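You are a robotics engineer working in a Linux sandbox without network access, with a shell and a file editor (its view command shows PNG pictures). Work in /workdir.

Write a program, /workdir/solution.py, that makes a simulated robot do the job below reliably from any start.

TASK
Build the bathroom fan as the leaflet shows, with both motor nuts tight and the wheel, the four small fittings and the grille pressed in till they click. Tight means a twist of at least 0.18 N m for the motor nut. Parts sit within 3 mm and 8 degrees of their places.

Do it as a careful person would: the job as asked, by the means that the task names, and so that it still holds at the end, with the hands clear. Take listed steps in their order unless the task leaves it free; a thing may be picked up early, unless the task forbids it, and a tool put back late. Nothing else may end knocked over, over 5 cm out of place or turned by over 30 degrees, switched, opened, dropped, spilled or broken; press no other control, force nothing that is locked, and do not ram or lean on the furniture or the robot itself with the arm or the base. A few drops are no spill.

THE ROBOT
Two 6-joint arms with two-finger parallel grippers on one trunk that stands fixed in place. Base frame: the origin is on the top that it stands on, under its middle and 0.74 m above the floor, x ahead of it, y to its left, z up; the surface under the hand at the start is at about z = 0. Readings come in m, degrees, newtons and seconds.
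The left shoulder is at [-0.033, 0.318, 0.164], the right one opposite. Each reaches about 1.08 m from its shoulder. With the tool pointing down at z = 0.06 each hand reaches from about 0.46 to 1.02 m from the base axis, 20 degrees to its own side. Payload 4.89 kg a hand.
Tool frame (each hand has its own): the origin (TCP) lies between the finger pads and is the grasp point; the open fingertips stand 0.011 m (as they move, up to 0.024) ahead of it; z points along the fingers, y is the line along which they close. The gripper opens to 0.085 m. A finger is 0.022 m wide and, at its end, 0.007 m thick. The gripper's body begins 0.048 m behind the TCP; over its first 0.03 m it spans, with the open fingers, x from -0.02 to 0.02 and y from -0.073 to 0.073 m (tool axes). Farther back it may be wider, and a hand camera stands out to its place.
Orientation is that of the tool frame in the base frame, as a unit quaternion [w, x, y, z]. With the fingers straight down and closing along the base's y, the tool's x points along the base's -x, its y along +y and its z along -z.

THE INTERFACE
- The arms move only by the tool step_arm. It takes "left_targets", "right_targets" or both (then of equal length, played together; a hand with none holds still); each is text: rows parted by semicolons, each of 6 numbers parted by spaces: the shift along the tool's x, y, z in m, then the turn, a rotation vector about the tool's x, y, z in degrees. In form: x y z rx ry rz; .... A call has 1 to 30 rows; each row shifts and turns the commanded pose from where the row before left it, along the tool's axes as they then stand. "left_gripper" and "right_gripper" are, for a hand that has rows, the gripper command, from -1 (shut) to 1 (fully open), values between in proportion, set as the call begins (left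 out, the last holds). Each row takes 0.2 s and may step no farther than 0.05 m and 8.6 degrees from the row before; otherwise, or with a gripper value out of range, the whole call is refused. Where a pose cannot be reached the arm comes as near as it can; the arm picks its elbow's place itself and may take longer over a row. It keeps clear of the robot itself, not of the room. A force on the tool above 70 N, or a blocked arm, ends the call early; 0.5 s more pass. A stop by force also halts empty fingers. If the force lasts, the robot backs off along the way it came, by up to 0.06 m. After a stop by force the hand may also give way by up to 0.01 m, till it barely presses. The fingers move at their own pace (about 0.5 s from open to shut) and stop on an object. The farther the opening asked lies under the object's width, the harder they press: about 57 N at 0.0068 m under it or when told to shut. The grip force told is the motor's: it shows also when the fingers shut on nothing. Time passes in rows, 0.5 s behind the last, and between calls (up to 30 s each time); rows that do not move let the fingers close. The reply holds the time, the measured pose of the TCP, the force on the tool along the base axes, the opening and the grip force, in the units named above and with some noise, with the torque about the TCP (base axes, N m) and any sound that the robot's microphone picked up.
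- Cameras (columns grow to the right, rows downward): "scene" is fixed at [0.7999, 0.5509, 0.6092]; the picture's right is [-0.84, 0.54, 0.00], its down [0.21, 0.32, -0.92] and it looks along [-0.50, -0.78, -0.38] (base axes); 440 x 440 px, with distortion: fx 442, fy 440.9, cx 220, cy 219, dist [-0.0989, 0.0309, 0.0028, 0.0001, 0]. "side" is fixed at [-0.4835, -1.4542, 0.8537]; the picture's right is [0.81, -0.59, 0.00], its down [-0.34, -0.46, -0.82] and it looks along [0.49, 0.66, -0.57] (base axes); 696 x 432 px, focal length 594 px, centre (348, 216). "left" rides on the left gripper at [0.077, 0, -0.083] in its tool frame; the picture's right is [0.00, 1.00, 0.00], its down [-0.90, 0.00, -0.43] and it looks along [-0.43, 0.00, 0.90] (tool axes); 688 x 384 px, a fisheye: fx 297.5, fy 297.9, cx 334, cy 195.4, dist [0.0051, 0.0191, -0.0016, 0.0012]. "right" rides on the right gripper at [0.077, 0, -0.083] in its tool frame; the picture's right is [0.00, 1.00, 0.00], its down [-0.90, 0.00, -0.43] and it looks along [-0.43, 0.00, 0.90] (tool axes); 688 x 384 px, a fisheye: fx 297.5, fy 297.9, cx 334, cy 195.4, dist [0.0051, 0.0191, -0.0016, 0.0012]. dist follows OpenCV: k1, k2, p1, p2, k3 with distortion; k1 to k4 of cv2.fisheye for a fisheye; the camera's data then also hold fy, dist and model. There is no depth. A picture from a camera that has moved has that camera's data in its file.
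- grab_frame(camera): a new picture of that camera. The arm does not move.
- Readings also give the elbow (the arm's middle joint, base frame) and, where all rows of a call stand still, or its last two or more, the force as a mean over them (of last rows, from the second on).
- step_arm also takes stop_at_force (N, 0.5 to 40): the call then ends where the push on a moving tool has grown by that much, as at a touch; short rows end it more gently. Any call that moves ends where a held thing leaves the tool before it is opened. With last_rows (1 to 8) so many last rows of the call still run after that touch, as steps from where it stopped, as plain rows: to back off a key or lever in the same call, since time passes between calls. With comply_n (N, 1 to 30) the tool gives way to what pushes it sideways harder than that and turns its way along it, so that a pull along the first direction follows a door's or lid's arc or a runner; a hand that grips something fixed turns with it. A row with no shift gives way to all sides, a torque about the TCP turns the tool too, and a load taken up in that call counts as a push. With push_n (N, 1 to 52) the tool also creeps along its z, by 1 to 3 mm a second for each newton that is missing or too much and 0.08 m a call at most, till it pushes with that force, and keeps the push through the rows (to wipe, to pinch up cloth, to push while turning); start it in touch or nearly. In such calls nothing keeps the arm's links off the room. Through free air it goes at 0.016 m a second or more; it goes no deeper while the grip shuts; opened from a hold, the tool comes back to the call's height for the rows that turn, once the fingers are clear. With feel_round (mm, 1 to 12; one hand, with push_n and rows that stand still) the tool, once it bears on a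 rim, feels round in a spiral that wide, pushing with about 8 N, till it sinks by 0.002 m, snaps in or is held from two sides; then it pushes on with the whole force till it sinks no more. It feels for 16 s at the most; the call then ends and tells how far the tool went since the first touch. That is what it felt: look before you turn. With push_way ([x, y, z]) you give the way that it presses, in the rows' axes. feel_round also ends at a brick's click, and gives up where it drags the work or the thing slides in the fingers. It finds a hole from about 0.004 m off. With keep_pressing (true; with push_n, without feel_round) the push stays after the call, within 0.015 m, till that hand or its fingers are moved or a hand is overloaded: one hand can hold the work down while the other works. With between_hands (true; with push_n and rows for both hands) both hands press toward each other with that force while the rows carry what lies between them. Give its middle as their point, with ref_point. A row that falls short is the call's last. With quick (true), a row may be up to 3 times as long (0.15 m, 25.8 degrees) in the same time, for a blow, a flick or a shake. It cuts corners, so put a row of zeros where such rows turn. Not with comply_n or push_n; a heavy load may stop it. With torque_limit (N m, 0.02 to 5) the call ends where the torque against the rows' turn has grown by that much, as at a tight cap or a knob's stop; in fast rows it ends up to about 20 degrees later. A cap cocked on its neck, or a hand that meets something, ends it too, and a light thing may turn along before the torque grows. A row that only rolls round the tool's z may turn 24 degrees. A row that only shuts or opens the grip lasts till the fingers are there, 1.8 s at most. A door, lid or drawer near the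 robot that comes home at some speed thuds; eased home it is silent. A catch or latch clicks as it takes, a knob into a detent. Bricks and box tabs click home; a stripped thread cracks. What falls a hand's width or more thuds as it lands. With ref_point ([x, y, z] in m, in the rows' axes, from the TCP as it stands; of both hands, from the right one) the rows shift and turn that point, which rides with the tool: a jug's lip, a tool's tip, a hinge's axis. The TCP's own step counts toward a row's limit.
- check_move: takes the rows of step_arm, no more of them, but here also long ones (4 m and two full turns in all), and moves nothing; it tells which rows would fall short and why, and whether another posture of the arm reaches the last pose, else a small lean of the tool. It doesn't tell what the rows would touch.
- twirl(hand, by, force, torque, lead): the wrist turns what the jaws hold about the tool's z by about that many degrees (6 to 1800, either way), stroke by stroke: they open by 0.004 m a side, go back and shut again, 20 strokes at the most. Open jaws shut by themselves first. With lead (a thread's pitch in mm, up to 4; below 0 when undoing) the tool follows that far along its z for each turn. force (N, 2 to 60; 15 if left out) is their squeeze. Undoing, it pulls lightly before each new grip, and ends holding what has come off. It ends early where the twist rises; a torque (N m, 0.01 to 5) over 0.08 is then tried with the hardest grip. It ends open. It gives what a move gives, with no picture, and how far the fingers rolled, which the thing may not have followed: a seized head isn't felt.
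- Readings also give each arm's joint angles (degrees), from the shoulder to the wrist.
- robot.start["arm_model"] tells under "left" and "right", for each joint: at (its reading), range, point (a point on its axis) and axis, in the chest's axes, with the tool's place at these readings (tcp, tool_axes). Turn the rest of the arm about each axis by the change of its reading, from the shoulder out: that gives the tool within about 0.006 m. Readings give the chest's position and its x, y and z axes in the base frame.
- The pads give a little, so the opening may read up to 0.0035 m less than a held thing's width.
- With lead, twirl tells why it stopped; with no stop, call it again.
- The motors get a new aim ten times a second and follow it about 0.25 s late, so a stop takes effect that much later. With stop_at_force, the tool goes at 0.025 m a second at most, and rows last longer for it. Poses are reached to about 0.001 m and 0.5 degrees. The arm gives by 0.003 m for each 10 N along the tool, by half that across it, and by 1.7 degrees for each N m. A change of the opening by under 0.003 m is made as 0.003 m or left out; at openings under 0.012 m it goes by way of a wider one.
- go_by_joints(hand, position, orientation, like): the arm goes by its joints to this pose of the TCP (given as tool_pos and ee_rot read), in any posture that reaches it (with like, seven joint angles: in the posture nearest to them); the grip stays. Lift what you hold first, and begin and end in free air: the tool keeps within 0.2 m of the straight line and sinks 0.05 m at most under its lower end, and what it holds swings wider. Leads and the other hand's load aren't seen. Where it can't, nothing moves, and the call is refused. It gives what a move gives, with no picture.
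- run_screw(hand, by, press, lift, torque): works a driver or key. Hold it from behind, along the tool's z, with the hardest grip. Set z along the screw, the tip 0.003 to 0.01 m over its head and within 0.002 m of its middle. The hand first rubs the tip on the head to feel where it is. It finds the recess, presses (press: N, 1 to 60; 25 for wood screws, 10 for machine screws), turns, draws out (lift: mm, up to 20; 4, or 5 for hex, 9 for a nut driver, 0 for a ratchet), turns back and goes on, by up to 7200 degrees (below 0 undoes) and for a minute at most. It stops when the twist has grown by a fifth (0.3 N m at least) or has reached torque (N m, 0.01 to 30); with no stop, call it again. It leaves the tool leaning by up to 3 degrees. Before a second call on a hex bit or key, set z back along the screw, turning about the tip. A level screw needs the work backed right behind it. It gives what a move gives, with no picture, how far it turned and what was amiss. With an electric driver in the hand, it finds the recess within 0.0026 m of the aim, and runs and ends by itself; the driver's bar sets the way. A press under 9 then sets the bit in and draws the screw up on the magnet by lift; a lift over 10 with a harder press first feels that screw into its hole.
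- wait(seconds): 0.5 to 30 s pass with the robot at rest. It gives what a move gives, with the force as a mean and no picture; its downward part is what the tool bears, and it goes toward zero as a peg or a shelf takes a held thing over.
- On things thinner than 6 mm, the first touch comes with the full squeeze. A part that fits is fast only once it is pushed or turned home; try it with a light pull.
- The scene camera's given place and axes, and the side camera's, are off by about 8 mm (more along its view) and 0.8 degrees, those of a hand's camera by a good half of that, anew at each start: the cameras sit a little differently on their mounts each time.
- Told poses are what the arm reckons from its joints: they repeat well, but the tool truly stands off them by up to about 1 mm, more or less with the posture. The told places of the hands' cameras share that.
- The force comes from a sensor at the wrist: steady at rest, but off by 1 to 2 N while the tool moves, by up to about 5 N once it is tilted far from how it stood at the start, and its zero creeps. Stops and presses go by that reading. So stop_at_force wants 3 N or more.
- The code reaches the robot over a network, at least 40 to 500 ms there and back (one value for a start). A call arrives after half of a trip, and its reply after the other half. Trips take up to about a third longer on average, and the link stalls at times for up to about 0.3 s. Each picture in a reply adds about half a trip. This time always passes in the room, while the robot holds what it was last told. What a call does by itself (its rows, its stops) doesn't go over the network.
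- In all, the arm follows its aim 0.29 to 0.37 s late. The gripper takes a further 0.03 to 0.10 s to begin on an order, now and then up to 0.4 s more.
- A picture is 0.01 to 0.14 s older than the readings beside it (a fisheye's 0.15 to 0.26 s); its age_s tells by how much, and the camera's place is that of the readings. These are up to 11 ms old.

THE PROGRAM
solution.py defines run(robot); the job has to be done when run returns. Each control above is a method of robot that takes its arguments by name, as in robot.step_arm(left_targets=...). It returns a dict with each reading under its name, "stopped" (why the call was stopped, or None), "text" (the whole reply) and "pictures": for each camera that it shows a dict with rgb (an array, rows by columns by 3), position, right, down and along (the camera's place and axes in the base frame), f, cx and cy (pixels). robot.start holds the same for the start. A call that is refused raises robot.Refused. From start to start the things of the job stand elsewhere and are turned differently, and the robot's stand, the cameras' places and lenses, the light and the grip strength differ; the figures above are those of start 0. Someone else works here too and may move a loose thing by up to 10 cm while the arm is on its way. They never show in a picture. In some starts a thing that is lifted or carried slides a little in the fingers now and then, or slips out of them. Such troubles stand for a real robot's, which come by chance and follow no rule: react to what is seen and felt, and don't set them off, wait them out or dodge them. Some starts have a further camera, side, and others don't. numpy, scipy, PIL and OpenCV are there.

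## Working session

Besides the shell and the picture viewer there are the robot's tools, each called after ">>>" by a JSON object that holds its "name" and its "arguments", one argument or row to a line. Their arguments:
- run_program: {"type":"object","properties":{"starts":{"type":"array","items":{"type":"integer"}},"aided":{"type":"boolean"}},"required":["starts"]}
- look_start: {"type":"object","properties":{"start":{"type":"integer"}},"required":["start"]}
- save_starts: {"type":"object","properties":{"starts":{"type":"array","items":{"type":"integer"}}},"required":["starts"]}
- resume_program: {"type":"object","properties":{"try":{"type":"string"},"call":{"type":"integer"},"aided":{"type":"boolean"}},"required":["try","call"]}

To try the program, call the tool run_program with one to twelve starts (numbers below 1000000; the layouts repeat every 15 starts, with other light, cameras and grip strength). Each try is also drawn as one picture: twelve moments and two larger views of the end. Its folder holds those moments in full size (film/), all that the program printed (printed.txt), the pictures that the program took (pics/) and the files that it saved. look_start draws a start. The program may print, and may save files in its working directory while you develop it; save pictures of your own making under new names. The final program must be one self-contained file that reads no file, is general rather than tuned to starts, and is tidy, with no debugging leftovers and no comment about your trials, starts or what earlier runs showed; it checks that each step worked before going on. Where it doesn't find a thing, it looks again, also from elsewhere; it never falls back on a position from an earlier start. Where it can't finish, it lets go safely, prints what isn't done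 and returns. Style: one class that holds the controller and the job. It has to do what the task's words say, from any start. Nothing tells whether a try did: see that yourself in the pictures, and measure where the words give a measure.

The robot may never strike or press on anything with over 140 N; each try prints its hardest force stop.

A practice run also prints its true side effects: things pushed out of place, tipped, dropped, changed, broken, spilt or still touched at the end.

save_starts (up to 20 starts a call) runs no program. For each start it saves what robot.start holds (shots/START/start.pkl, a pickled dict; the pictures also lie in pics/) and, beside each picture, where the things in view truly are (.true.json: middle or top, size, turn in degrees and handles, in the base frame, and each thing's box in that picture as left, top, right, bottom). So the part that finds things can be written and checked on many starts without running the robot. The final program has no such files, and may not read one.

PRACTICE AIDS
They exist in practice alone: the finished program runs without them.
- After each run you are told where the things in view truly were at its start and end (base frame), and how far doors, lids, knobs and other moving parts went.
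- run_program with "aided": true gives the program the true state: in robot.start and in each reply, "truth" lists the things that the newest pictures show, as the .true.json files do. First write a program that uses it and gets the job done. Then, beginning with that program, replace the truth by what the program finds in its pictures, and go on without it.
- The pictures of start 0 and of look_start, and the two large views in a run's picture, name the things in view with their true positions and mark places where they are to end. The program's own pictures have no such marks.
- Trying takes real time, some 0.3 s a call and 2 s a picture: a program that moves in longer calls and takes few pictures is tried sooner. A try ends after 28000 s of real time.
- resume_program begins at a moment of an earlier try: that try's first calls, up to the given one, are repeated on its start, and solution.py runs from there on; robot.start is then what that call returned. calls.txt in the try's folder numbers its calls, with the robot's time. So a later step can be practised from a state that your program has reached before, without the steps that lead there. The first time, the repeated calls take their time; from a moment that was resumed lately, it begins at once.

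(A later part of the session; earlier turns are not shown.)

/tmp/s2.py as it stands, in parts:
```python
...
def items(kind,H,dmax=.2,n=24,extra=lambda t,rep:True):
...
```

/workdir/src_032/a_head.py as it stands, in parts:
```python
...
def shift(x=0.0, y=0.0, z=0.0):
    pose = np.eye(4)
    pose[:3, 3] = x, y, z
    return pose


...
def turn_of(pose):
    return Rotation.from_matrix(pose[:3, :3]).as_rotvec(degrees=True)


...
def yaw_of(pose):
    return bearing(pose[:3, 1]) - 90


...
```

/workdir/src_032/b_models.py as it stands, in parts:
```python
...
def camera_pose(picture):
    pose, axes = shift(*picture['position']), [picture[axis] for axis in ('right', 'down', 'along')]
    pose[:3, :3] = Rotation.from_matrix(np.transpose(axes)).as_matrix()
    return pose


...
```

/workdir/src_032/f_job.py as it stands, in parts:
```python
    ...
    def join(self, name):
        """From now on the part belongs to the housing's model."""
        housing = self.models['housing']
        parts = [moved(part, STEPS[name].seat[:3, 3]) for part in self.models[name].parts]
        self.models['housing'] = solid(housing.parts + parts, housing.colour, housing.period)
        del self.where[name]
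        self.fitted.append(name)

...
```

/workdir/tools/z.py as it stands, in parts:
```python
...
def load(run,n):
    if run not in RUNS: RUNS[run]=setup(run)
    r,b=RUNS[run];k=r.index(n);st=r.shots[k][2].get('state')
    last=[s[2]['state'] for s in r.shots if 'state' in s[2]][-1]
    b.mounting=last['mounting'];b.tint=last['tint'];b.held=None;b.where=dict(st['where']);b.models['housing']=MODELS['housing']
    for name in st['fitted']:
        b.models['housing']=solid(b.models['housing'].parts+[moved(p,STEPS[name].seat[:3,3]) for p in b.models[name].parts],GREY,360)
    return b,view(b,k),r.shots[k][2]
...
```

```bash
cd /workdir && cat dev/peck.py; grep PROBES runs/033_*/log.txt; cat dev/j.py; cat build.py
```

```text
ORDER=['mount 1','mount 2','motor','collar']
_insert=FanBuilder.insert
def insert(self,name):
    if name!='collar' or getattr(self,'probed',0): return _insert(self,name)
    self.probed=1
    job,hold,r=STEPS[name],self.held,self.robot
    seat=inv(self.where['housing'])@self.placing(hold,self.seat_poses(name))
    def tool_at(height,outward=.005,aside=0): return self.where['housing']@shift(x=outward,y=aside)@raised(seat,height)@hold.grip
    def foot(): return carry(inv(self.where['housing']@seat)@self.tool()@inv(hold.grip),[-.021,0,0])+(.021,0,0)
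    def force(): return np.array(self.reading['right_ft_force'])@self.where['housing'][:3,:3]
    def look():
        view=self.snapshot();self.check_load(view,(.8,2.5));self.follow_housing([view])
    self.travel(self.way_up(tool_at(0)));look()
    self.go(tool_at(job.travel+.007),stop_at_force=7);look();s=''
    for aside in (0,1.2,-1.2,2.4,-2.4,3.6,-3.6,0):
        above=tool_at(job.travel+.006,aside=aside/1000);self.go(above);self.settle(above)
        st=self.go(tool_at(job.travel+.006,-.0025,aside/1000),stop_at_force=3);w=foot()
        self.go(shift(*.001*self.where['housing'][:3,0])@self.aim)
        st2=self.go(raised(self.aim,-.016),stop_at_force=5);e=foot()
        r.log('   >> PROBE',aside,'wall',bool(st),f3(w),'end',bool(st2),f3(e),f3(force(),1))
        s+=' y%.1f x%.1f%s>%.1f %s%.0f |'%(e[1]*1000,w[0]*1000,'' if st else '!',e[0]*1000,'IN' if e[2]<job.travel-.005 else 'no',(e[2]-job.travel)*1000)
        self.go(raised(self.aim,above[2,3]-self.aim[2,3]))
    r.log('   >> PROBES',s)
    self.go(tool_at(job.travel+.007));look()
    return _insert(self,name)
FanBuilder.insert=insert
runs/033_start100/log.txt:   >> PROBES  y0.6 x-0.8>-1.1 IN-9 | y1.0 x-1.0>-0.3 IN-10 | y-0.7 x-1.0!>-1.0 IN-10 | y2.8 x-0.8!>-1.1 no0 | y-0.9 x-1.1>-0.5 IN-10 | y3.9 x-1.1>-0.6 no0 | y-3.7 x-0.8>-0.6 no0 | y-0.7 x-0.7>-0.4 IN-10 |
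runs/033_start102/log.txt:   >> PROBES  y0.2 x-0.7!>-0.7 no1 | y1.5 x-0.8!>-0.6 no0 | y-1.7 x-0.7!>-0.7 IN-10 | y3.0 x-0.7!>-0.4 no0 | y-2.8 x-0.7>-0.5 IN-10 | y5.1 x-1.2>0.0 no0 | y-3.5 x-0.9>-0.7 IN-9 | y0.4 x-0.8>-0.5 no1 |
runs/033_start45/log.txt:   >> PROBES  y0.2 x-1.4!>-1.7 IN-10 | y1.1 x-1.4!>-1.8 IN-10 | y-0.4 x-1.7!>-1.8 IN-10 | y2.7 x-1.8!>-1.5 no-0 | y-2.3 x-1.4!>-1.4 no0 | y3.8 x-1.4!>-1.1 no-0 | y-3.0 x-1.4!>-1.1 no0 | y-0.1 x-1.0>-0.8 IN-9 |
runs/033_start49/log.txt:   >> PROBES  y0.1 x-0.2>0.2 no-0 | y1.5 x-0.3!>-0.3 no-1 | y-1.3 x-0.4>-0.3 no-1 | y2.4 x-0.5>0.3 no-1 | y-1.7 x-0.2>-0.3 no-1 | y3.5 x-0.5!>-0.3 IN-10 | y-3.4 x-0.5!>-0.4 no-0 | y0.1 x-0.7>0.1 no-1 |
runs/033_start63/log.txt:   >> PROBES  y-0.2 x-2.9!>-2.0 IN-10 | y0.8 x-2.3!>-1.9 IN-10 | y-0.8 x-3.0!>-2.0 IN-10 | y2.0 x-2.7!>-1.7 no-1 | y-2.9 x-2.6!>-1.9 no-0 | y2.9 x-2.7!>-1.4 no-1 | y-4.1 x-2.4!>-1.3 no-0 | y-0.3 x-2.3!>-1.6 IN-10 |
runs/033_start78/log.txt:   >> PROBES  y-1.2 x-0.0>0.4 IN-9 | y0.5 x0.1>0.3 no1 | y-1.7 x0.2>0.5 IN-10 | y2.1 x0.2>0.2 no0 | y-1.8 x0.4>0.8 IN-10 | y4.3 x0.1>1.1 no0 | y-3.1 x0.3>0.9 IN-10 | y-0.0 x-0.2>0.9 no0 |
runs/033_start95/log.txt:   >> PROBES  y-0.7 x-0.7>-0.3 IN-10 | y1.6 x-0.7>0.3 no1 | y-1.7 x-0.7>-0.0 IN-10 | y2.8 x-0.9>-0.2 no1 | y-2.4 x-0.9>-0.2 IN-10 | y4.1 x-1.0>-0.1 no0 | y-3.6 x-1.0>0.0 no1 | y-0.1 x-1.0>-1.3 IN-10 |
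runs/033_start96/log.txt:   >> PROBES  y1.1 x-0.4>0.2 IN-10 | y1.5 x-0.4>0.4 IN-10 | y-0.7 x-0.3>-0.3 no1 | y2.1 x-0.5>0.4 IN-10 | y-2.0 x-0.2>-0.3 no1 | y3.2 x-0.4>0.3 IN-11 | y-3.3 x-0.1>-0.1 no1 | y0.3 x-0.4>-0.3 no0 |
KIND={'fan housing':'housing','motor mount':'mount','fan motor':'motor','duct collar':'collar','motor nut':'nut','motor capacitor':'capacitor','blower wheel':'wheel','fan grille':'grille','fan receptacle':'receptacle','cable gland':'gland','humidity sensor':'sensor','fan parts board':'board','fan grille board':'board'}
def main(r):
    class B(FanBuilder):
        def trace(b,what,value,pose):
            name=b.held.name if what=='load' else what.replace(' seated','').replace(' sought','');extra=''
            if pose is not None and name in b.models:
                m=MODELS[kind_of(name)];c=carry(pose,m.centre);extra=f3(c)+' tilt %.0f yaw %.1f'%(tilt_of(pose),bearing(pose[:3,0]))
                if what=='load': extra+=' slid '+f3(carry(inv(b.tool()),c)-carry(inv(b.held.grip),m.centre))
                T=[t for t in r.truth or [] if KIND.get(t['name'])==kind_of(name)]
                if T: t=min(T,key=lambda t:norm(c-t['centre']));extra+=' | err '+f3(c-t['centre'])+' tilt %s yaw %s'%(t.get('tilt'),t['yaw'])
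            r.log('   >>',what,'%.4g'%value,extra)
        def snapshot(b):
            v=FanBuilder.snapshot(b);r.shots[-1][2]['state']=dict(eye=b.eye,mounting=b.mounting,tint=b.tint,where=dict(b.where),fitted=list(b.fitted),held=b.held and dict(vars(b.held)));return v
        def survey(b):
            FanBuilder.survey(b)
            for n in b.models:
                if n in b.where: b.trace(n,0,b.where[n])
                elif n not in b.fitted: r.log('   >> MISSING',n);print('missing',n)
        def install(b,name):
            r.log('=====',name,'cpu %.0f'%time.process_time());r.save()
            return FanBuilder.install(b,name) and name!=globals().get('UNTIL')
    S=globals().get('STATE')
    if S:
        r.start={**{k:v for k,v in S.items() if k!='state'},**r.start};r.last={**r.start,**r.last};r.last.pop('pictures',0);r.last.pop('truth',0)
    if S: r.start['pictures']={'right':dict(position=[0,0,0],right=[1,0,0],down=[0,1,0],along=[0,0,1])}
    if 'FRESH' in globals():
        r.start={**ARM,**r.start,**r.wait(seconds=.5)};r.last={**r.start};r.last.pop('pictures',0);r.last.pop('truth',0);r.start['pictures']=r.grab_frame(camera='right')['pictures']
        b=B(r)
        for n in list(STEPS)[:FRESH]: b.where[n]=0;b.join(n)
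        b.where.update(globals().get('KNOWN_BOARDS',{}));b.survey()
        for n in list(STEPS)[FRESH:]:
            if not b.install(n): break
        b.clear_hand();print('fitted:',b.fitted);return
    b=B(r)
    if S:
        st=S['state'];b.eye=st['eye'];b.mounting=st['mounting'];b.tint=st['tint'];b.where=st['where'];b.held=st['held'] and Record(**st['held'])
        for n in st['fitted']+globals().get('DONE',[]):
            b.where.pop(n,0);b.fitted.append(n);b.models['housing']=solid(b.models['housing'].parts+[moved(p,STEPS[n].seat[:3,3]) for p in b.models[n].parts],GREY,360)
        if 'experiment' in globals(): return experiment(b,r)
        for n in globals().get('ONLY',STEPS):
            if n not in b.fitted and not b.install(n): break
        print('fitted:',b.fitted)
    elif 'ORDER' in globals():
        b.park_left_hand();b.survey()
        for n in ORDER:
            if not b.install(n) and b.held: b.set_down()
        print('not fitted:',[n for n in STEPS if n not in b.fitted])
    else: b.build()
import sys,glob,pickle,base64,re,types
s=''.join(open(f).read() for f in sorted(glob.glob('/workdir/src/*.py')))
if len(sys.argv)>1:
    s+='\n\n'+open('/workdir/dev/base.py').read()
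    for a in sys.argv[1:]:
        if a[0]=='@':
            run,n=a[1:].split(':');rep=[x[2] for x in pickle.load(open(glob.glob(f'/workdir/runs/{run}*/shots.pkl')[0],'rb')) if int(x[0])<=int(n) and 'state' in x[2]][-1]
            rep={k:v for k,v in rep.items() if k in('state','arm_model','chest position')}
            s+='\n\nSTATE=pickle.loads(__import__("base64").b64decode(%r))\n'%base64.b64encode(pickle.dumps(rep))
        else: s+='\n\n'+(open(f'/workdir/dev/{a}.py').read() if '=' not in a else a+'\n')
else:
    s=''.join(l for l in s.splitlines(True) if 'self.trace(' not in l)+'\n\ndef run(robot):\n    FanBuilder(robot).build()\n'
open('/workdir/solution.py','w').write(s)
compile(s,'solution.py','exec')
```

```bash
cd /workdir && for s in 102 96 78 49 100; do echo "== $s"; sed -n '/===== collar/,$p' runs/033_start$s/log.txt | grep '>>' | grep -v 'PROBE ' | cut -c1-190 | head -14; done; grep -n -i "collar" src/b_models.py src/e_plan.py
```

```text
== 102
   >> collar 0.93 [462.6 -976.4 50.5] tilt 0 yaw -66.0 | err [0.6 -1.4 -0.5] tilt 0 yaw -66.0
   >> load 0.9851 [462.2 -976.6 51.2] tilt 0 yaw -66.1 slid [-0.6 -0.7 -0.3] | err [0.2 -0.6 0.2] tilt 0 yaw -66.0
   >> load 0.929 [177.4 -624.1 167.4] tilt 0 yaw -161.2 slid [-0.7 2.1 -0.3] | err [-0.6 -1.1 0.4] tilt 0 yaw -161.0
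   >> housing 0.8834 [293.7 -583.8 41.0] tilt 0 yaw -161.2 | err [0.7 -0.8 0.0] tilt 0 yaw -161.0
   >> load 0.9238 [178.0 -624.2 112.9] tilt 0 yaw -161.3 slid [-0.2 2.3 -0.1] | err [-0.0 -1.2 -0.1] tilt 0 yaw -161.0
   >> housing 0.8704 [294.0 -583.9 41.0] tilt 0 yaw -161.3 | err [1.0 -0.9 0.0] tilt 0 yaw -161.0
   >> PROBES  y0.2 x-0.7!>-0.7 no1 | y1.5 x-0.8!>-0.6 no0 | y-1.7 x-0.7!>-0.7 IN-10 | y3.0 x-0.7!>-0.4 no0 | y-2.8 x-0.7>-0.5 IN-10 | y5.1 x-1.2>0.0 no0 | y-3.5 x-0.9>-0.7 IN-9 | y0.4 x-0.8>
   >> load 0.9097 [179.2 -624.6 111.6] tilt 1 yaw -161.3 slid [-0.5 2.2 0.3] | err [0.2 -1.6 0.6] tilt 1 yaw -161.0
   >> housing 0.8786 [293.8 -583.8 41.0] tilt 0 yaw -161.2 | err [-0.2 -0.8 0.0] tilt 0 yaw -161.0
   >> load 0.9365 [178.6 -625.0 166.2] tilt 0 yaw -161.3 slid [-0.7 2.3 0.4] | err [0.6 -1.0 0.2] tilt 0 yaw -161.0
   >> housing 0.897 [294.1 -583.8 41.0] tilt 0 yaw -161.3 | err [0.1 -0.8 0.0] tilt 0 yaw -161.0
   >> load 0.8985 [178.7 -624.5 111.2] tilt 0 yaw -161.3 slid [-0.7 2.5 -0.2] | err [-0.3 -1.5 0.2] tilt 0 yaw -161.0
   >> housing 0.8908 [293.7 -584.1 41.0] tilt 0 yaw -161.2 | err [-0.3 -1.1 0.0] tilt 0 yaw -161.0
   >> left 0.000448 
== 96
   >> collar 0.8252 [416.1 -973.0 50.5] tilt 0 yaw 0.8 | err [0.1 1.0 -0.5] tilt 0 yaw 1.0
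   >> load 0.9115 [416.1 -971.8 50.5] tilt 0 yaw 0.6 slid [-0.8 0.8 -0.1] | err [0.1 1.2 -0.5] tilt 0 yaw 1.0
   >> load 0.944 [251.7 -541.0 165.5] tilt 0 yaw 151.1 slid [1.0 -2.1 -0.3] | err [0.7 -0.0 0.5] tilt 0 yaw 151.0
   >> housing 0.8623 [357.9 -603.2 41.0] tilt 0 yaw 151.1 | err [0.9 -0.2 0.0] tilt 0 yaw 151.0
   >> load 0.9397 [251.4 -542.0 110.0] tilt 0 yaw 151.1 slid [0.5 -1.9 0.3] | err [0.4 -0.0 -0.0] tilt 0 yaw 151.0
   >> housing 0.7783 [357.8 -603.1 41.0] tilt 0 yaw 151.1 | err [0.8 -0.1 0.0] tilt 0 yaw 151.0
   >> PROBES  y1.1 x-0.4>0.2 IN-10 | y1.5 x-0.4>0.4 IN-10 | y-0.7 x-0.3>-0.3 no1 | y2.1 x-0.5>0.4 IN-10 | y-2.0 x-0.2>-0.3 no1 | y3.2 x-0.4>0.3 IN-11 | y-3.3 x-0.1>-0.1 no1 | y0.3 x-0.4>-0.3
   >> load 0.9436 [252.0 -541.5 111.7] tilt 0 yaw 151.1 slid [0.2 -2.3 0.0] | err [1.0 0.5 0.7] tilt 1 yaw 151.0
   >> housing 0.7969 [357.7 -603.1 41.0] tilt 0 yaw 151.0 | err [0.7 -0.1 0.0] tilt 0 yaw 151.0
   >> load 0.9496 [252.0 -541.9 166.8] tilt 0 yaw 151.1 slid [1.0 -1.7 -0.1] | err [1.0 0.1 0.8] tilt 0 yaw 151.0
   >> housing 0.8585 [358.1 -603.2 41.0] tilt 0 yaw 151.0 | err [1.1 -0.2 0.0] tilt 0 yaw 151.0
   >> load 0.9505 [251.6 -542.3 112.2] tilt 0 yaw 151.1 slid [0.1 -1.7 -0.1] | err [0.6 -0.3 0.2] tilt 0 yaw 151.0
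   >> housing 0.8178 [357.8 -603.2 41.0] tilt 0 yaw 151.0 | err [0.8 -0.2 0.0] tilt 0 yaw 151.0
   >> left 0.0003822 
== 78
   >> collar 0.7428 [452.6 -974.0 50.5] tilt 0 yaw 70.4 | err [-0.4 1.0 -0.5] tilt 0 yaw 70.0
   >> collar 0.7952 [452.4 -974.1 50.5] tilt 0 yaw 70.5 | err [-0.6 0.9 -0.5] tilt 0 yaw 70.0
   >> collar 0.7676 [452.4 -974.1 50.5] tilt 0 yaw 70.4 | err [-0.6 0.9 -0.5] tilt 0 yaw 70.0
   >> load 0.7385 [451.9 -974.0 50.5] tilt 0 yaw 70.8 slid [0.0 -1.0 0.1] | err [-1.1 1.0 -0.5] tilt 0 yaw 71.0
   >> collar TROUBLE it has left the fingers 0 
   >> collar sought 0.8655 [451.5 -974.0 50.5] tilt 0 yaw 70.5 | err [-0.5 1.0 -0.5] tilt 0 yaw 70.0
   >> collar seated -0.3633 [440.7 -552.7 49.8] tilt 0 yaw 23.6 | err [-11.3 422.3 -1.2] tilt 0 yaw 70.0
   >> collar 0.7271 [451.2 -974.4 50.5] tilt 0 yaw 70.3 | err [-0.8 0.6 -0.5] tilt 0 yaw 70.0
   >> collar 0.8064 [451.3 -974.1 50.5] tilt 0 yaw 70.4 | err [-0.7 0.9 -0.5] tilt 0 yaw 70.0
   >> collar 0.7838 [451.4 -974.2 50.5] tilt 0 yaw 70.4 | err [-0.6 0.8 -0.5] tilt 0 yaw 70.0
   >> load 0.7644 [450.0 -973.6 51.0] tilt 0 yaw 70.3 slid [0.6 -1.1 0.1] | err [-1.0 1.4 0.0] tilt 0 yaw 70.0
   >> load 0.7773 [444.2 -549.8 167.1] tilt 0 yaw 23.7 slid [-1.3 -1.1 0.1] | err [-0.8 0.2 0.1] tilt 0 yaw 24.0
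   >> housing 0.9139 [333.4 -599.9 41.0] tilt 0 yaw 23.7 | err [-0.6 1.1 0.0] tilt 0 yaw 24.0
   >> load 0.7392 [444.2 -549.8 112.0] tilt 0 yaw 23.7 slid [-1.1 -1.5 0.3] | err [-0.8 1.2 -0.0] tilt 0 yaw 24.0
== 49
   >> collar 0.898 [423.2 -989.2 50.5] tilt 0 yaw -67.3 | err [0.2 0.8 -0.5] tilt 0 yaw -67.0
   >> load 0.9094 [423.8 -988.0 51.3] tilt 0 yaw -67.2 slid [0.8 0.6 -0.6] | err [-0.2 1.0 0.3] tilt 0 yaw -67.0
   >> collar TROUBLE it has left the fingers 0 
   >> collar sought 0.8363 [390.3 -952.6 27.0] tilt 90 yaw -63.9 | err [0.3 1.4 0.0] tilt 90 yaw -76.0
   >> collar seated -0.3633 [187.9 -554.0 49.8] tilt 0 yaw 167.8 | err [-202.1 400.0 22.8] tilt 90 yaw -76.0
   >> collar 0.7837 [390.0 -951.6 27.0] tilt 90 yaw -63.8 | err [-0.0 2.4 0.0] tilt 90 yaw -76.0
   >> collar 0.6612 [390.8 -953.6 27.0] tilt 90 yaw -63.9 | err [0.8 0.4 0.0] tilt 90 yaw -76.0
   >> collar 0.6162 [389.9 -951.5 27.0] tilt 90 yaw -63.9 | err [-0.1 2.5 0.0] tilt 90 yaw -76.0
   >> load 0.8073 [390.0 -951.8 27.0] tilt 90 yaw -166.4 slid [-0.0 0.4 0.6] | err [-1.0 2.2 0.0] tilt 90 yaw -43.0
   >> collar 0.9398 [86.4 -983.2 44.5] tilt 0 yaw -90.6 | err [0.4 0.8 -0.5] tilt 0 yaw -91.0
   >> load 0.9241 [87.8 -982.9 45.4] tilt 0 yaw -90.4 slid [-0.1 0.5 -0.4] | err [-0.2 1.1 0.4] tilt 0 yaw -90.0
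   >> load 0.9378 [184.9 -552.0 166.2] tilt 0 yaw 167.7 slid [0.6 -1.2 -1.0] | err [0.9 0.0 0.2] tilt 0 yaw 168.0
   >> housing 0.8997 [304.9 -579.4 41.0] tilt 0 yaw 167.8 | err [0.9 0.6 0.0] tilt 0 yaw 168.0
   >> load 0.6138 [186.8 -551.4 106.5] tilt 1 yaw 167.9 slid [0.6 -1.7 4.5] | err [1.8 -0.4 -0.5] tilt 3 yaw 168.0
== 100
   >> collar 0.8499 [452.9 -998.9 50.5] tilt 0 yaw -110.0 | err [0.9 0.1 -0.5] tilt 0 yaw -110.0
   >> load 0.844 [453.4 -999.4 50.7] tilt 0 yaw -110.0 slid [-0.7 0.5 -0.3] | err [0.4 -0.4 -0.3] tilt 0 yaw -110.0
   >> load 0.9792 [425.6 -647.6 167.3] tilt 0 yaw -22.1 slid [-0.3 -0.3 -0.6] | err [-0.4 0.4 0.3] tilt 0 yaw -22.0
   >> housing 0.8111 [311.3 -601.5 41.0] tilt 0 yaw -22.3 | err [-0.7 -0.5 0.0] tilt 0 yaw -22.0
   >> load 0.9389 [425.1 -647.3 111.9] tilt 0 yaw -22.1 slid [-0.3 0.2 -0.0] | err [0.1 0.7 -0.1] tilt 0 yaw -22.0
   >> housing 0.8394 [311.1 -601.2 41.0] tilt 0 yaw -22.2 | err [-0.9 -0.2 0.0] tilt 0 yaw -22.0
   >> PROBES  y0.6 x-0.8>-1.1 IN-9 | y1.0 x-1.0>-0.3 IN-10 | y-0.7 x-1.0!>-1.0 IN-10 | y2.8 x-0.8!>-1.1 no0 | y-0.9 x-1.1>-0.5 IN-10 | y3.9 x-1.1>-0.6 no0 | y-3.7 x-0.8>-0.6 no0 | y-0.7 x-0.
   >> load 0.9348 [424.3 -648.0 111.9] tilt 0 yaw -22.2 slid [0.1 -0.0 -0.3] | err [-0.7 0.0 -0.1] tilt 0 yaw -22.0
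   >> housing 0.8309 [310.6 -601.6 41.0] tilt 0 yaw -22.2 | err [-0.4 -0.6 0.0] tilt 0 yaw -22.0
   >> load 0.9747 [423.7 -648.1 166.2] tilt 0 yaw -22.2 slid [-0.3 -0.0 0.6] | err [-0.3 -0.1 0.2] tilt 0 yaw -22.0
   >> housing 0.8241 [310.8 -601.4 41.0] tilt 0 yaw -22.2 | err [-0.2 -0.4 0.0] tilt 0 yaw -22.0
   >> load 0.8594 [423.8 -648.3 111.8] tilt 0 yaw -22.1 slid [-0.1 0.0 0.2] | err [-0.2 -0.3 -0.2] tilt 0 yaw -22.0
   >> housing 0.8394 [311.0 -601.3 41.0] tilt 0 yaw -22.2 | err [0.0 -0.3 0.0] tilt 0 yaw -22.0
   >> left 0.0006217 
src/b_models.py:95:    'collar': solid(
src/b_models.py:117:    'collar': step((122.3, 0, 3), 60, 10, (7.5, 0, 81), 8, [8, 0], 89.3, 0),
src/b_models.py:121:SPARE_GRIPS = {'collar': [((2, 0, 37.5), 'y', 3, 68), ((0, 0, 37.5), 'x', -20, 42), ((6, 0, 85), 'y', 2, 8),
src/b_models.py:125:BIG_PARTS = ('motor', 'wheel', 'collar', 'grille')
```

```bash
cd /workdir && cat dev/base.py | head -60; cat tools/logged.py; grep -n "def camera_pose" -A8 src/b_models.py
```

```text
import pickle, time, traceback, re
def f3(v, k=1000, n=1): return '[' + ' '.join('%.*f' % (n, x * k) for x in np.ravel(v)) + ']'
def fp(T): return 'None' if T is None else f3(T[:3, 3]) + ' yaw %.1f z%s' % (yaw_of(T), f3(T[:3, 2], 1, 2))
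KNOWN = re.compile(r'^(time_s|left_|right_|chest|right joints|left joints|truth|stops so far)')
class Spy:
    def __init__(s, robot):
        s.r = robot; s.start = robot.start; s.Refused = robot.Refused; s.n = 0; s.shots = []; s.last = {k: v for k, v in robot.start.items() if k not in ('pictures', 'truth')}; s.truth = robot.start.get('truth'); s.f = open('log.txt', 'w')
    def log(s, *a): print(*a, file=s.f, flush=True)
    def __getattr__(s, name):
        def f(**kw):
            r = getattr(s.r, name)(**kw); s.n += 1
            if r.get('truth'): s.truth = r['truth']
            if name == 'grab_frame':
                s.shots.append((str(s.n), r['pictures'][kw['camera']], {**s.last, **{k: v for k, v in r.items() if k != 'pictures'}}))
                s.log(s.n, 'pic', kw['camera'], list(r) if len(s.shots) == 1 else ''); return r
            if name == 'check_move':
                s.log(s.n, 'check', r['text'][:150]); return r
            s.last = {**s.last, **{k: v for k, v in r.items() if k not in ('pictures', 'truth')}}
            h = kw.get('hand') or ('left' if 'left_targets' in kw else 'right')
            o = {k: (round(v, 3) if isinstance(v, float) else v) for k, v in kw.items() if not k.endswith('targets') and k != 'hand'}
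            w, x, y, z = r[h + '_ee_rot']; T = shift(*r[h + '_tool_pos']); T[:3, :3] = Rotation.from_quat([x, y, z, w]).as_matrix()
            extra = [l.replace("the force on the tool changed by as much as was asked; the commanded pose now lies on the row\x27s line, as far along as the tool got","TOUCH") for l in r['text'].split('\n') if not KNOWN.match(l)]
            s.log(s.n, 't%.0f' % r['time_s'], h[0].upper(), name if name != 'step_arm' else 'x%d' % (kw[h + '_targets'].count(';') + 1), o or '', fp(T), 'F', f3(r[h + '_ft_force'], 1), 'Tz %.2f' % r[h + '_ft_torque'][2],
                  'g %.1f/%.0f' % (r[h + '_finger_gap'] * 1000, r[h + '_grasp_force']), *extra)
            return r
        return f
    def save(s): pickle.dump(s.shots, open('shots.pkl', 'wb'))
def run(robot):
    spy = Spy(robot)
    try: main(spy)
    except Exception:
        spy.log(traceback.format_exc()); print(traceback.format_exc()[-600:])
    finally: spy.save()
exec(open('/workdir/tools/off.py').read())
def opener(run):
    r,b=setup(run)
    def restore(n):
        k=r.index(n);st=r.shots[k][2]['state']
        b.eye,b.mounting,b.tint,b.where=st['eye'],st['mounting'],st['tint'],dict(st['where'])
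        b.fitted=list(st['fitted']);b.models['housing']=MODELS['housing']
        for name in st['fitted']: b.models['housing']=solid(b.models['housing'].parts+[moved(p,STEPS[name].seat[:3,3]) for p in b.models[name].parts],GREY,360)
        b.reading.update(r.shots[k][2]);b.held=None
        return view(b,k)
    return r,b,restore
def crop(v,pt,h=60,size=320):
    u=project(v,np.array(pt)).round().astype(int)
    im=np.pad(np.clip(255*(v.image/255)**.8,0,255).astype(np.uint8),((200,200),(200,200),(0,0)))[u[1]+200-h:u[1]+200+h,u[0]+200-h:u[0]+200+h]
    return cv2.resize(im,(size,size),interpolation=cv2.INTER_CUBIC)
if __name__=='__main__':
    r,b,restore=opener('031_start57')
    ims=[crop(restore(n),[.342,-.682,.01],70,260) for n in (438,442,446,450,488,545)]
    r,b,restore=opener('031_start74')
    ims+=[crop(restore(n),[.131,-.985,.014],140,260) for n in (289,295)]
    show(np.vstack([np.hstack(ims[:4]),np.hstack(ims[4:])]))
247:def camera_pose(picture):
248-    pose, axes = shift(*picture['position']), [picture[axis] for axis in ('right', 'down', 'along')]
249-    pose[:3, :3] = Rotation.from_matrix(np.transpose(axes)).as_matrix()
250-    return pose
251-
252-
253-def project(view, points):
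254-    """The pixels at which the fisheye camera sees these points."""
255-    local = carry(inv(view.pose), points)
```

```bash
cd /workdir && cat > /tmp/e1.py <<'EOF'
import sys,pickle,glob
exec(''.join(open(f).read() for f in sorted(glob.glob('/workdir/src/*.py'))))
np.set_printoptions(precision=2,suppress=True,linewidth=200)
for s in (102,96,100):
    shots=pickle.load(open(f'/workdir/runs/033_start{s}/shots.pkl','rb'))
    print(s,len(shots))
    for n,pic,rep in shots[:3]+shots[-12:]:
        st=rep['state'];w,x,y,z=rep['right_ee_rot'];T=shift(*rep['right_tool_pos']);T[:3,:3]=Rotation.from_quat([x,y,z,w]).as_matrix()
        V=camera_pose(pic)@inv(st['eye']);D=inv(T)@V
        print(n,D[:3,3]*1000,turn_of(D),'yaw %.0f'%yaw_of(T),'held' if st['held'] else '', 'mount',st['mounting'][:3,3]*1000,turn_of(st['mounting']))
EOF
python3 /tmp/e1.py; sed -n '/===== collar/,$p' runs/033_start102/log.txt | sed -n 12,34p | cut -c1-230
```

```text
102 32
4 [-1.48  0.54 -0.05] [-0.23 -0.06 -0.2 ] yaw -90  mount [0. 0. 0.] [0. 0. 0.]
7 [-1.33  0.88 -0.09] [-0.18  0.03 -0.05] yaw -90  mount [0. 0. 0.] [0. 0. 0.]
10 [-0.79  0.07 -0.62] [-0.19  0.03  0.  ] yaw -30  mount [0. 0. 0.] [0. 0. 0.]
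88 [-0.58 -0.04 -0.27] [-0.03  0.01 -0.03] yaw -11 held mount [ 1.07 -1.44  1.64] [-0.2   0.45  0.33]
102 [-0.88  0.97 -0.23] [-0.24 -0.04 -0.05] yaw -90  mount [ 1.07 -1.44  1.64] [-0.2   0.45  0.33]
108 [-1.07  0.7  -0.11] [-0.17  0.05 -0.03] yaw -90  mount [ 1.07 -1.44  1.64] [-0.2   0.45  0.33]
113 [ 0.35  0.07 -0.23] [0.2 0.  0.1] yaw 19 held mount [ 1.07 -1.44  1.64] [-0.2   0.45  0.33]
115 [0.45 0.25 0.36] [-0.03  0.04 -0.05] yaw 19 held mount [ 1.07 -1.44  1.64] [-0.2   0.45  0.33]
128 [-0.5   0.39 -0.21] [-0.17 -0.27 -0.07] yaw -66  mount [ 1.07 -1.44  1.64] [-0.2   0.45  0.33]
134 [-0.98  0.43 -0.14] [-0.13 -0.04 -0.09] yaw -66  mount [ 1.07 -1.44  1.64] [-0.2   0.45  0.33]
139 [-0.82  1.89 -0.24] [-0.17  0.14 -0.12] yaw -161 held mount [ 1.07 -1.44  1.64] [-0.2   0.45  0.33]
141 [-0.34  2.12 -0.03] [-0.21  0.14 -0.13] yaw -161 held mount [ 1.07 -1.44  1.64] [-0.2   0.45  0.33]
189 [-0.67  1.84  0.36] [-0.16  0.14 -0.06] yaw -161 held mount [ 1.07 -1.44  1.64] [-0.2   0.45  0.33]
192 [-0.91  2.14  0.43] [-0.18  0.21 -0.06] yaw -161 held mount [ 1.07 -1.44  1.64] [-0.2   0.45  0.33]
194 [-0.85  2.33 -0.18] [-0.21  0.21 -0.08] yaw -161 held mount [ 1.07 -1.44  1.64] [-0.2   0.45  0.33]
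96 32
4 [ 0.98 -0.55  0.46] [ 0.11 -0.05 -0.05] yaw -90  mount [0. 0. 0.] [0. 0. 0.]
7 [ 0.95 -0.37  0.43] [0.02 0.   0.03] yaw -90  mount [0. 0. 0.] [0. 0. 0.]
10 [-0.04  0.02  0.02] [0.   0.1  0.06] yaw -30  mount [0. 0. 0.] [0. 0. 0.]
91 [ 1.94 -1.58 -0.17] [ 0.06 -0.07  0.01] yaw -164 held mount [ 2.08  0.19 -6.89] [-0.37 -0.41  0.71]
105 [ 1.82 -0.19  0.2 ] [ 0.06 -0.02 -0.03] yaw -90  mount [ 2.08  0.19 -6.89] [-0.37 -0.41  0.71]
111 [ 1.3  -0.28  0.19] [ 0.08 -0.02 -0.04] yaw -90  mount [ 2.08  0.19 -6.89] [-0.37 -0.41  0.71]
116 [0.29 0.34 0.15] [ 0.01 -0.07  0.11] yaw -29 held mount [ 2.08  0.19 -6.89] [-0.37 -0.41  0.71]
118 [0.46 0.56 0.49] [0.04 0.01 0.09] yaw -29 held mount [ 2.08  0.19 -6.89] [-0.37 -0.41  0.71]
132 [-0.13  0.19  0.37] [ 0.17 -0.02  0.04] yaw 1  mount [ 2.08  0.19 -6.89] [-0.37 -0.41  0.71]
139 [-0.14 -0.12  0.06] [ 0.08 -0.03  0.03] yaw 1  mount [ 2.08  0.19 -6.89] [-0.37 -0.41  0.71]
144 [ 1.01 -2.08  0.04] [ 0.08 -0.09  0.02] yaw -209 held mount [ 2.08  0.19 -6.89] [-0.37 -0.41  0.71]
146 [ 0.62 -1.84  0.28] [ 0.09 -0.07  0.05] yaw -209 held mount [ 2.08  0.19 -6.89] [-0.37 -0.41  0.71]
191 [ 0.44 -1.84  0.05] [ 0.09 -0.14 -0.06] yaw -209 held mount [ 2.08  0.19 -6.89] [-0.37 -0.41  0.71]
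194 [ 1.01 -1.68 -0.11] [ 0.11 -0.1  -0.07] yaw -209 held mount [ 2.08  0.19 -6.89] [-0.37 -0.41  0.71]
196 [ 0.34 -1.72 -0.16] [ 0.08 -0.18 -0.09] yaw -209 held mount [ 2.08  0.19 -6.89] [-0.37 -0.41  0.71]
100 30
4 [-1.05  0.61  0.1 ] [ 0.08 -0.02 -0.02] yaw -90  mount [0. 0. 0.] [0. 0. 0.]
7 [-1.05  0.64 -0.24] [0.15 0.17 0.1 ] yaw -90  mount [0. 0. 0.] [0. 0. 0.]
10 [-1.08  0.01 -0.28] [-0.08  0.17  0.07] yaw -30  mount [0. 0. 0.] [0. 0. 0.]
79 [-0.4   0.21  0.35] [ 0.1   0.05 -0.01] yaw -37 held mount [ -0.48  -1.   -15.74] [-0.48 -0.2   0.2 ]
91 [-0.65  0.79 -0.3 ] [ 0.09  0.06 -0.09] yaw -89  mount [ -0.48  -1.   -15.74] [-0.48 -0.2   0.2 ]
97 [-0.64  0.54  0.  ] [ 0.1   0.06 -0.07] yaw -89  mount [ -0.48  -1.   -15.74] [-0.48 -0.2   0.2 ]
102 [-0.41  0.32  0.33] [0.07 0.08 0.08] yaw -22 held mount [ -0.48  -1.   -15.74] [-0.48 -0.2   0.2 ]
104 [-0.25 -0.   -0.41] [ 0.18  0.03 -0.01] yaw -22 held mount [ -0.48  -1.   -15.74] [-0.48 -0.2   0.2 ]
117 [-0.21  1.14  0.22] [ 0.03 -0.02 -0.07] yaw -110  mount [ -0.48  -1.   -15.74] [-0.48 -0.2   0.2 ]
124 [-0.78  0.96  0.09] [0.07 0.14 0.08] yaw -110  mount [ -0.48  -1.   -15.74] [-0.48 -0.2   0.2 ]
129 [-0.44 -0.25 -0.22] [0.06 0.06 0.13] yaw -22 held mount [ -0.48  -1.   -15.74] [-0.48 -0.2   0.2 ]
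131 [-0.36  0.23  0.07] [0.07 0.05 0.  ] yaw -22 held mount [ -0.48  -1.   -15.74] [-0.48 -0.2   0.2 ]
174 [-0.1   0.01 -0.07] [ 0.05  0.03 -0.03] yaw -22 held mount [ -0.48  -1.   -15.74] [-0.48 -0.2   0.2 ]
177 [-0.34  0.15  0.46] [ 0.14  0.03 -0.03] yaw -22 held mount [ -0.48  -1.   -15.74] [-0.48 -0.2   0.2 ]
179 [-0.3   0.03  0.15] [ 0.04  0.15 -0.03] yaw -22 held mount [ -0.48  -1.   -15.74] [-0.48 -0.2   0.2 ]
134 pic right 
   >> load 0.9851 [462.2 -976.6 51.2] tilt 0 yaw -66.1 slid [-0.6 -0.7 -0.3] | err [0.2 -0.6 0.2] tilt 0 yaw -66.0
135 t227 R x1 {'stop_at_force': 12} [465.5 -982.9 111.6] yaw -66.1 z[0.00 0.00 -1.00] F [0.1 -0.5 -0.6] Tz 0.00 g 8.1/60
136 t228 R x3  [465.2 -982.7 219.6] yaw -66.1 z[0.00 0.00 -1.00] F [0.3 -0.1 -1.1] Tz 0.01 g 8.1/60
137 check every row is in reach
138 t232 R x13  [170.2 -625.8 219.8] yaw -161.2 z[0.00 0.00 -1.00] F [0.5 -0.4 -0.1] Tz 0.00 g 8.1/59
139 pic right 
   >> load 0.929 [177.4 -624.1 167.4] tilt 0 yaw -161.2 slid [-0.7 2.1 -0.3] | err [-0.6 -1.1 0.4] tilt 0 yaw -161.0
   >> housing 0.8834 [293.7 -583.8 41.0] tilt 0 yaw -161.2 | err [0.7 -0.8 0.0] tilt 0 yaw -161.0
140 t235 R x2 {'stop_at_force': 7} [170.2 -625.7 165.5] yaw -161.2 z[0.00 0.00 -1.00] F [0.2 0.1 -0.4] Tz 0.02 g 8.1/59
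141 pic right 
   >> load 0.9238 [178.0 -624.2 112.9] tilt 0 yaw -161.3 slid [-0.2 2.3 -0.1] | err [-0.0 -1.2 -0.1] tilt 0 yaw -161.0
   >> housing 0.8704 [294.0 -583.9 41.0] tilt 0 yaw -161.3 | err [1.0 -0.9 0.0] tilt 0 yaw -161.0
142 t237 R x1  [170.2 -625.9 164.4] yaw -161.2 z[0.01 -0.00 -1.00] F [0.3 0.0 -0.1] Tz 0.02 g 8.1/59
143 t238 R x1  [171.1 -626.2 164.1] yaw -161.2 z[0.01 -0.00 -1.00] F [0.2 -0.2 -0.4] Tz 0.03 g 8.1/60
144 t239 R x1  [170.1 -626.8 162.9] yaw -161.2 z[-0.00 -0.01 -1.00] F [0.2 0.3 -0.1] Tz 0.03 g 8.1/60
145 t240 R x1 {'stop_at_force': 3} [176.9 -623.9 163.4] yaw -161.2 z[-0.01 -0.01 -1.00] F [-1.9 -0.6 -0.4] Tz -0.02 g 8.1/60
146 t241 R x1  [176.7 -624.0 163.3] yaw -161.2 z[-0.00 -0.01 -1.00] F [-1.2 -0.3 -0.2] Tz -0.04 g 8.1/60
147 t242 R x1 {'stop_at_force': 5} [176.6 -624.6 158.0] yaw -161.2 z[-0.00 -0.01 -1.00] F [-0.1 -0.4 0.5] Tz -0.01 g 8.1/60 stopped in row 1 (right hand): TOUCH
   >> PROBE 0 wall False [-0.7 -0.7 62.8] end True [-0.7 0.2 57.6] [0.2 0.3 0.5]
148 t243 R x1  [176.5 -624.0 163.2] yaw -161.2 z[-0.00 -0.01 -1.00] F [0.2 -0.1 -0.7] Tz 0.00 g 8.1/60
149 t244 R x1  [170.4 -627.8 162.7] yaw -161.2 z[-0.00 -0.01 -1.00] F [0.2 0.0 -0.6] Tz 0.00 g 8.1/60
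150 t245 R x1 {'stop_at_force': 3} [177.5 -625.2 163.2] yaw -161.2 z[-0.01 -0.01 -1.00] F [-2.3 -0.9 -0.6] Tz -0.02 g 8.1/60
```

```bash
cd /workdir && cat > /tmp/e2.py <<'EOF'
import sys,pickle,glob
exec(''.join(open(f).read() for f in sorted(glob.glob('/workdir/src/*.py'))))
np.set_printoptions(precision=2,suppress=True,linewidth=200)
def T_of(rep,h='right'):
    w,x,y,z=rep[h+'_ee_rot'];T=shift(*rep[h+'_tool_pos']);T[:3,:3]=Rotation.from_quat([x,y,z,w]).as_matrix();return T
for run in sorted(glob.glob('/workdir/runs/033_start*/shots.pkl')+glob.glob('/workdir/runs/031_start*/shots.pkl')):
    shots=pickle.load(open(run,'rb'))
    A=[];B=[];P=[];RA=[];RB=[]
    for n,pic,rep in shots:
        T=T_of(rep);C=camera_pose(pic);R=T[:3,:3]
        eye=rep['state']['eye']
        Rt=C[:3,:3]@eye[:3,:3].T
        A.append(np.hstack([np.eye(3),Rt]));B.append(C[:3,3]-T[:3,3]);P.append(T[:3,3])
        RB.append(turn_of(C@inv(T@eye)));RA.append(np.hstack([np.eye(3),Rt]))
    A=np.vstack(A);B=np.hstack(B);x=np.linalg.lstsq(A,B,rcond=None)[0];res=(B-A@x).reshape(-1,3)*1000
    RA=np.vstack(RA);RB=np.hstack(RB);y=np.linalg.lstsq(RA,RB,rcond=None)[0];rr=(RB-RA@y).reshape(-1,3)
    print(run.split('/')[-2],len(shots),'base',x[:3]*1000,'tool',x[3:]*1000,'eye',eye[:3,3]*1000,'res',res.std(axis=0),'rot',y,rr.std(axis=0))
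print([k for k in shots[3][2] if k not in('state',)]);print({k:v for k,v in shots[3][1].items() if k!='rgb'})
EOF
python3 /tmp/e2.py; grep -m1 ' pic ' runs/033_start102/log.txt
```

```text
031_start48 77 base [ 0.75  0.48 -1.09] tool [ 77.    -0.02 -82.95] eye [ 76.4    0.46 -81.9 ] res [0.17 0.22 0.2 ] rot [ 0.02 -0.07 -0.04 -0.01  0.08 -0.02] [0.06 0.05 0.06]
031_start57 147 base [ 0.81 -0.09 -1.03] tool [ 76.92   0.08 -82.92] eye [ 76.    0.1 -81.6] res [0.22 0.22 0.25] rot [-0.02 -0.01 -0.07 -0.03  0.01 -0.09] [0.08 0.08 0.08]
031_start63 81 base [ 0.86 -0.05 -1.32] tool [ 76.87   0.12 -83.11] eye [ 76.3   0.1 -81.7] res [0.19 0.21 0.22] rot [-0.03  0.02  0.08 -0.03 -0.02  0.04] [0.07 0.07 0.06]
031_start74 75 base [ 0.61 -0.13 -1.01] tool [ 76.85   0.02 -83.22] eye [ 76.1  -0.3 -82.2] res [0.18 0.19 0.22] rot [-0.   -0.    0.04 -0.04 -0.06  0.06] [0.06 0.05 0.05]
031_start78 75 base [-0.72  0.75 -1.53] tool [ 76.85  -0.16 -83.13] eye [ 77.7   0.5 -81.8] res [0.16 0.22 0.22] rot [ 0.06  0.03 -0.05  0.09 -0.01 -0.03] [0.08 0.05 0.06]
031_start83 73 base [ 0.21 -0.63 -1.1 ] tool [ 76.69  -0.1  -83.02] eye [ 76.5  -0.8 -82.2] res [0.2  0.19 0.23] rot [ 0.09  0.06  0.02  0.08 -0.1   0.02] [0.08 0.07 0.06]
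031_start87 90 base [-0.47  0.68 -1.18] tool [ 76.99  -0.05 -82.87] eye [ 77.46   0.59 -81.85] res [0.18 0.22 0.22] rot [-0.   -0.07  0.03  0.04  0.06  0.01] [0.09 0.07 0.07]
031_start90 79 base [ 0.23 -0.58 -1.25] tool [ 76.92  -0.24 -83.18] eye [ 76.4   -0.96 -81.9 ] res [0.19 0.23 0.17] rot [ 0.07  0.02  0.08  0.12 -0.02  0.1 ] [0.07 0.06 0.07]
033_start100 30 base [ 0.1  -0.66 -1.46] tool [ 75.74  -0.15 -80.9 ] eye [ 75.7  -0.8 -79.5] res [0.16 0.17 0.25] rot [ 0.04  0.04  0.06  0.09 -0.01  0.05] [0.09 0.06 0.09]
033_start102 32 base [-0.2  -0.95 -1.12] tool [ 77.01   0.25 -82.78] eye [ 77.2   -0.85 -81.7 ] res [0.17 0.21 0.23] rot [-0.1  -0.1   0.02 -0.09  0.11 -0.06] [0.11 0.06 0.07]
033_start45 30 base [-0.69 -0.23 -1.18] tool [ 76.95   0.16 -83.26] eye [ 77.6   0.  -81.9] res [0.14 0.16 0.22] rot [-0.06  0.02  0.07 -0.04 -0.01  0.03] [0.08 0.06 0.06]
033_start49 39 base [ 0.27  0.62 -1.01] tool [ 77.     0.04 -82.97] eye [ 77.    0.9 -82. ] res [0.18 0.24 0.25] rot [ 0.01 -0.09  0.04 -0.    0.09  0.01] [0.08 0.06 0.06]
033_start63 28 base [ 0.84 -0.15 -1.31] tool [ 76.87   0.14 -83.11] eye [ 76.3   0.1 -81.7] res [0.2  0.2  0.17] rot [-0.02  0.03 -0.03 -0.03 -0.02 -0.09] [0.09 0.05 0.09]
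033_start78 36 base [-0.76  0.73 -1.35] tool [ 76.83  -0.09 -82.93] eye [ 77.7   0.5 -81.8] res [0.16 0.21 0.22] rot [ 0.07  0.04 -0.22  0.08 -0.03 -0.22] [0.08 0.07 0.08]
033_start95 37 base [-0.38 -0.66 -1.18] tool [ 76.94  -0.01 -82.99] eye [ 77.3   -0.92 -82.  ] res [0.21 0.22 0.16] rot [-0.04 -0.08 -0.05 -0.02  0.06 -0.04] [0.1  0.05 0.08]
033_start96 32 base [ 0.62  0.84 -1.36] tool [ 76.78  -0.14 -83.01] eye [ 76.2   0.7 -81.8] res [0.19 0.18 0.19] rot [ 0.06  0.02  0.11  0.05 -0.06  0.13] [0.07 0.05 0.07]
['stopped', 'text', 'time_s', 'left_tool_pos', 'left_ee_rot', 'left_ft_force', 'left_ft_torque', 'left_finger_gap', 'left_grasp_force', 'left_joint angles', 'left_elbow', 'right_tool_pos', 'right_ee_rot', 'right_ft_force', 'right_ft_torque', 'right_finger_gap', 'right_grasp_force', 'right_joint angles', 'right_elbow', 'chest position', 'chest axes', 'arm_model', "left joints allow a turn about the tool's z of", "right joints allow a turn about the tool's z of", 'taken', 'truth']
{'position': array([ 0.28, -0.39,  0.31]), 'right': array([-0.64,  0.77,  0.01]), 'down': array([0.75, 0.63, 0.18]), 'along': array([ 0.13,  0.12, -0.98]), 'f': 297.5, 'cx': 334.0, 'cy': 195.4, 'fy': 297.9, 'dist': array([ 0.01,  0.02, -0.  ,  0.  ]), 'model': 'fisheye', 'age_s': 0.231}
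4 pic right ['stopped', 'text', 'taken', 'truth', 'pictures']
```

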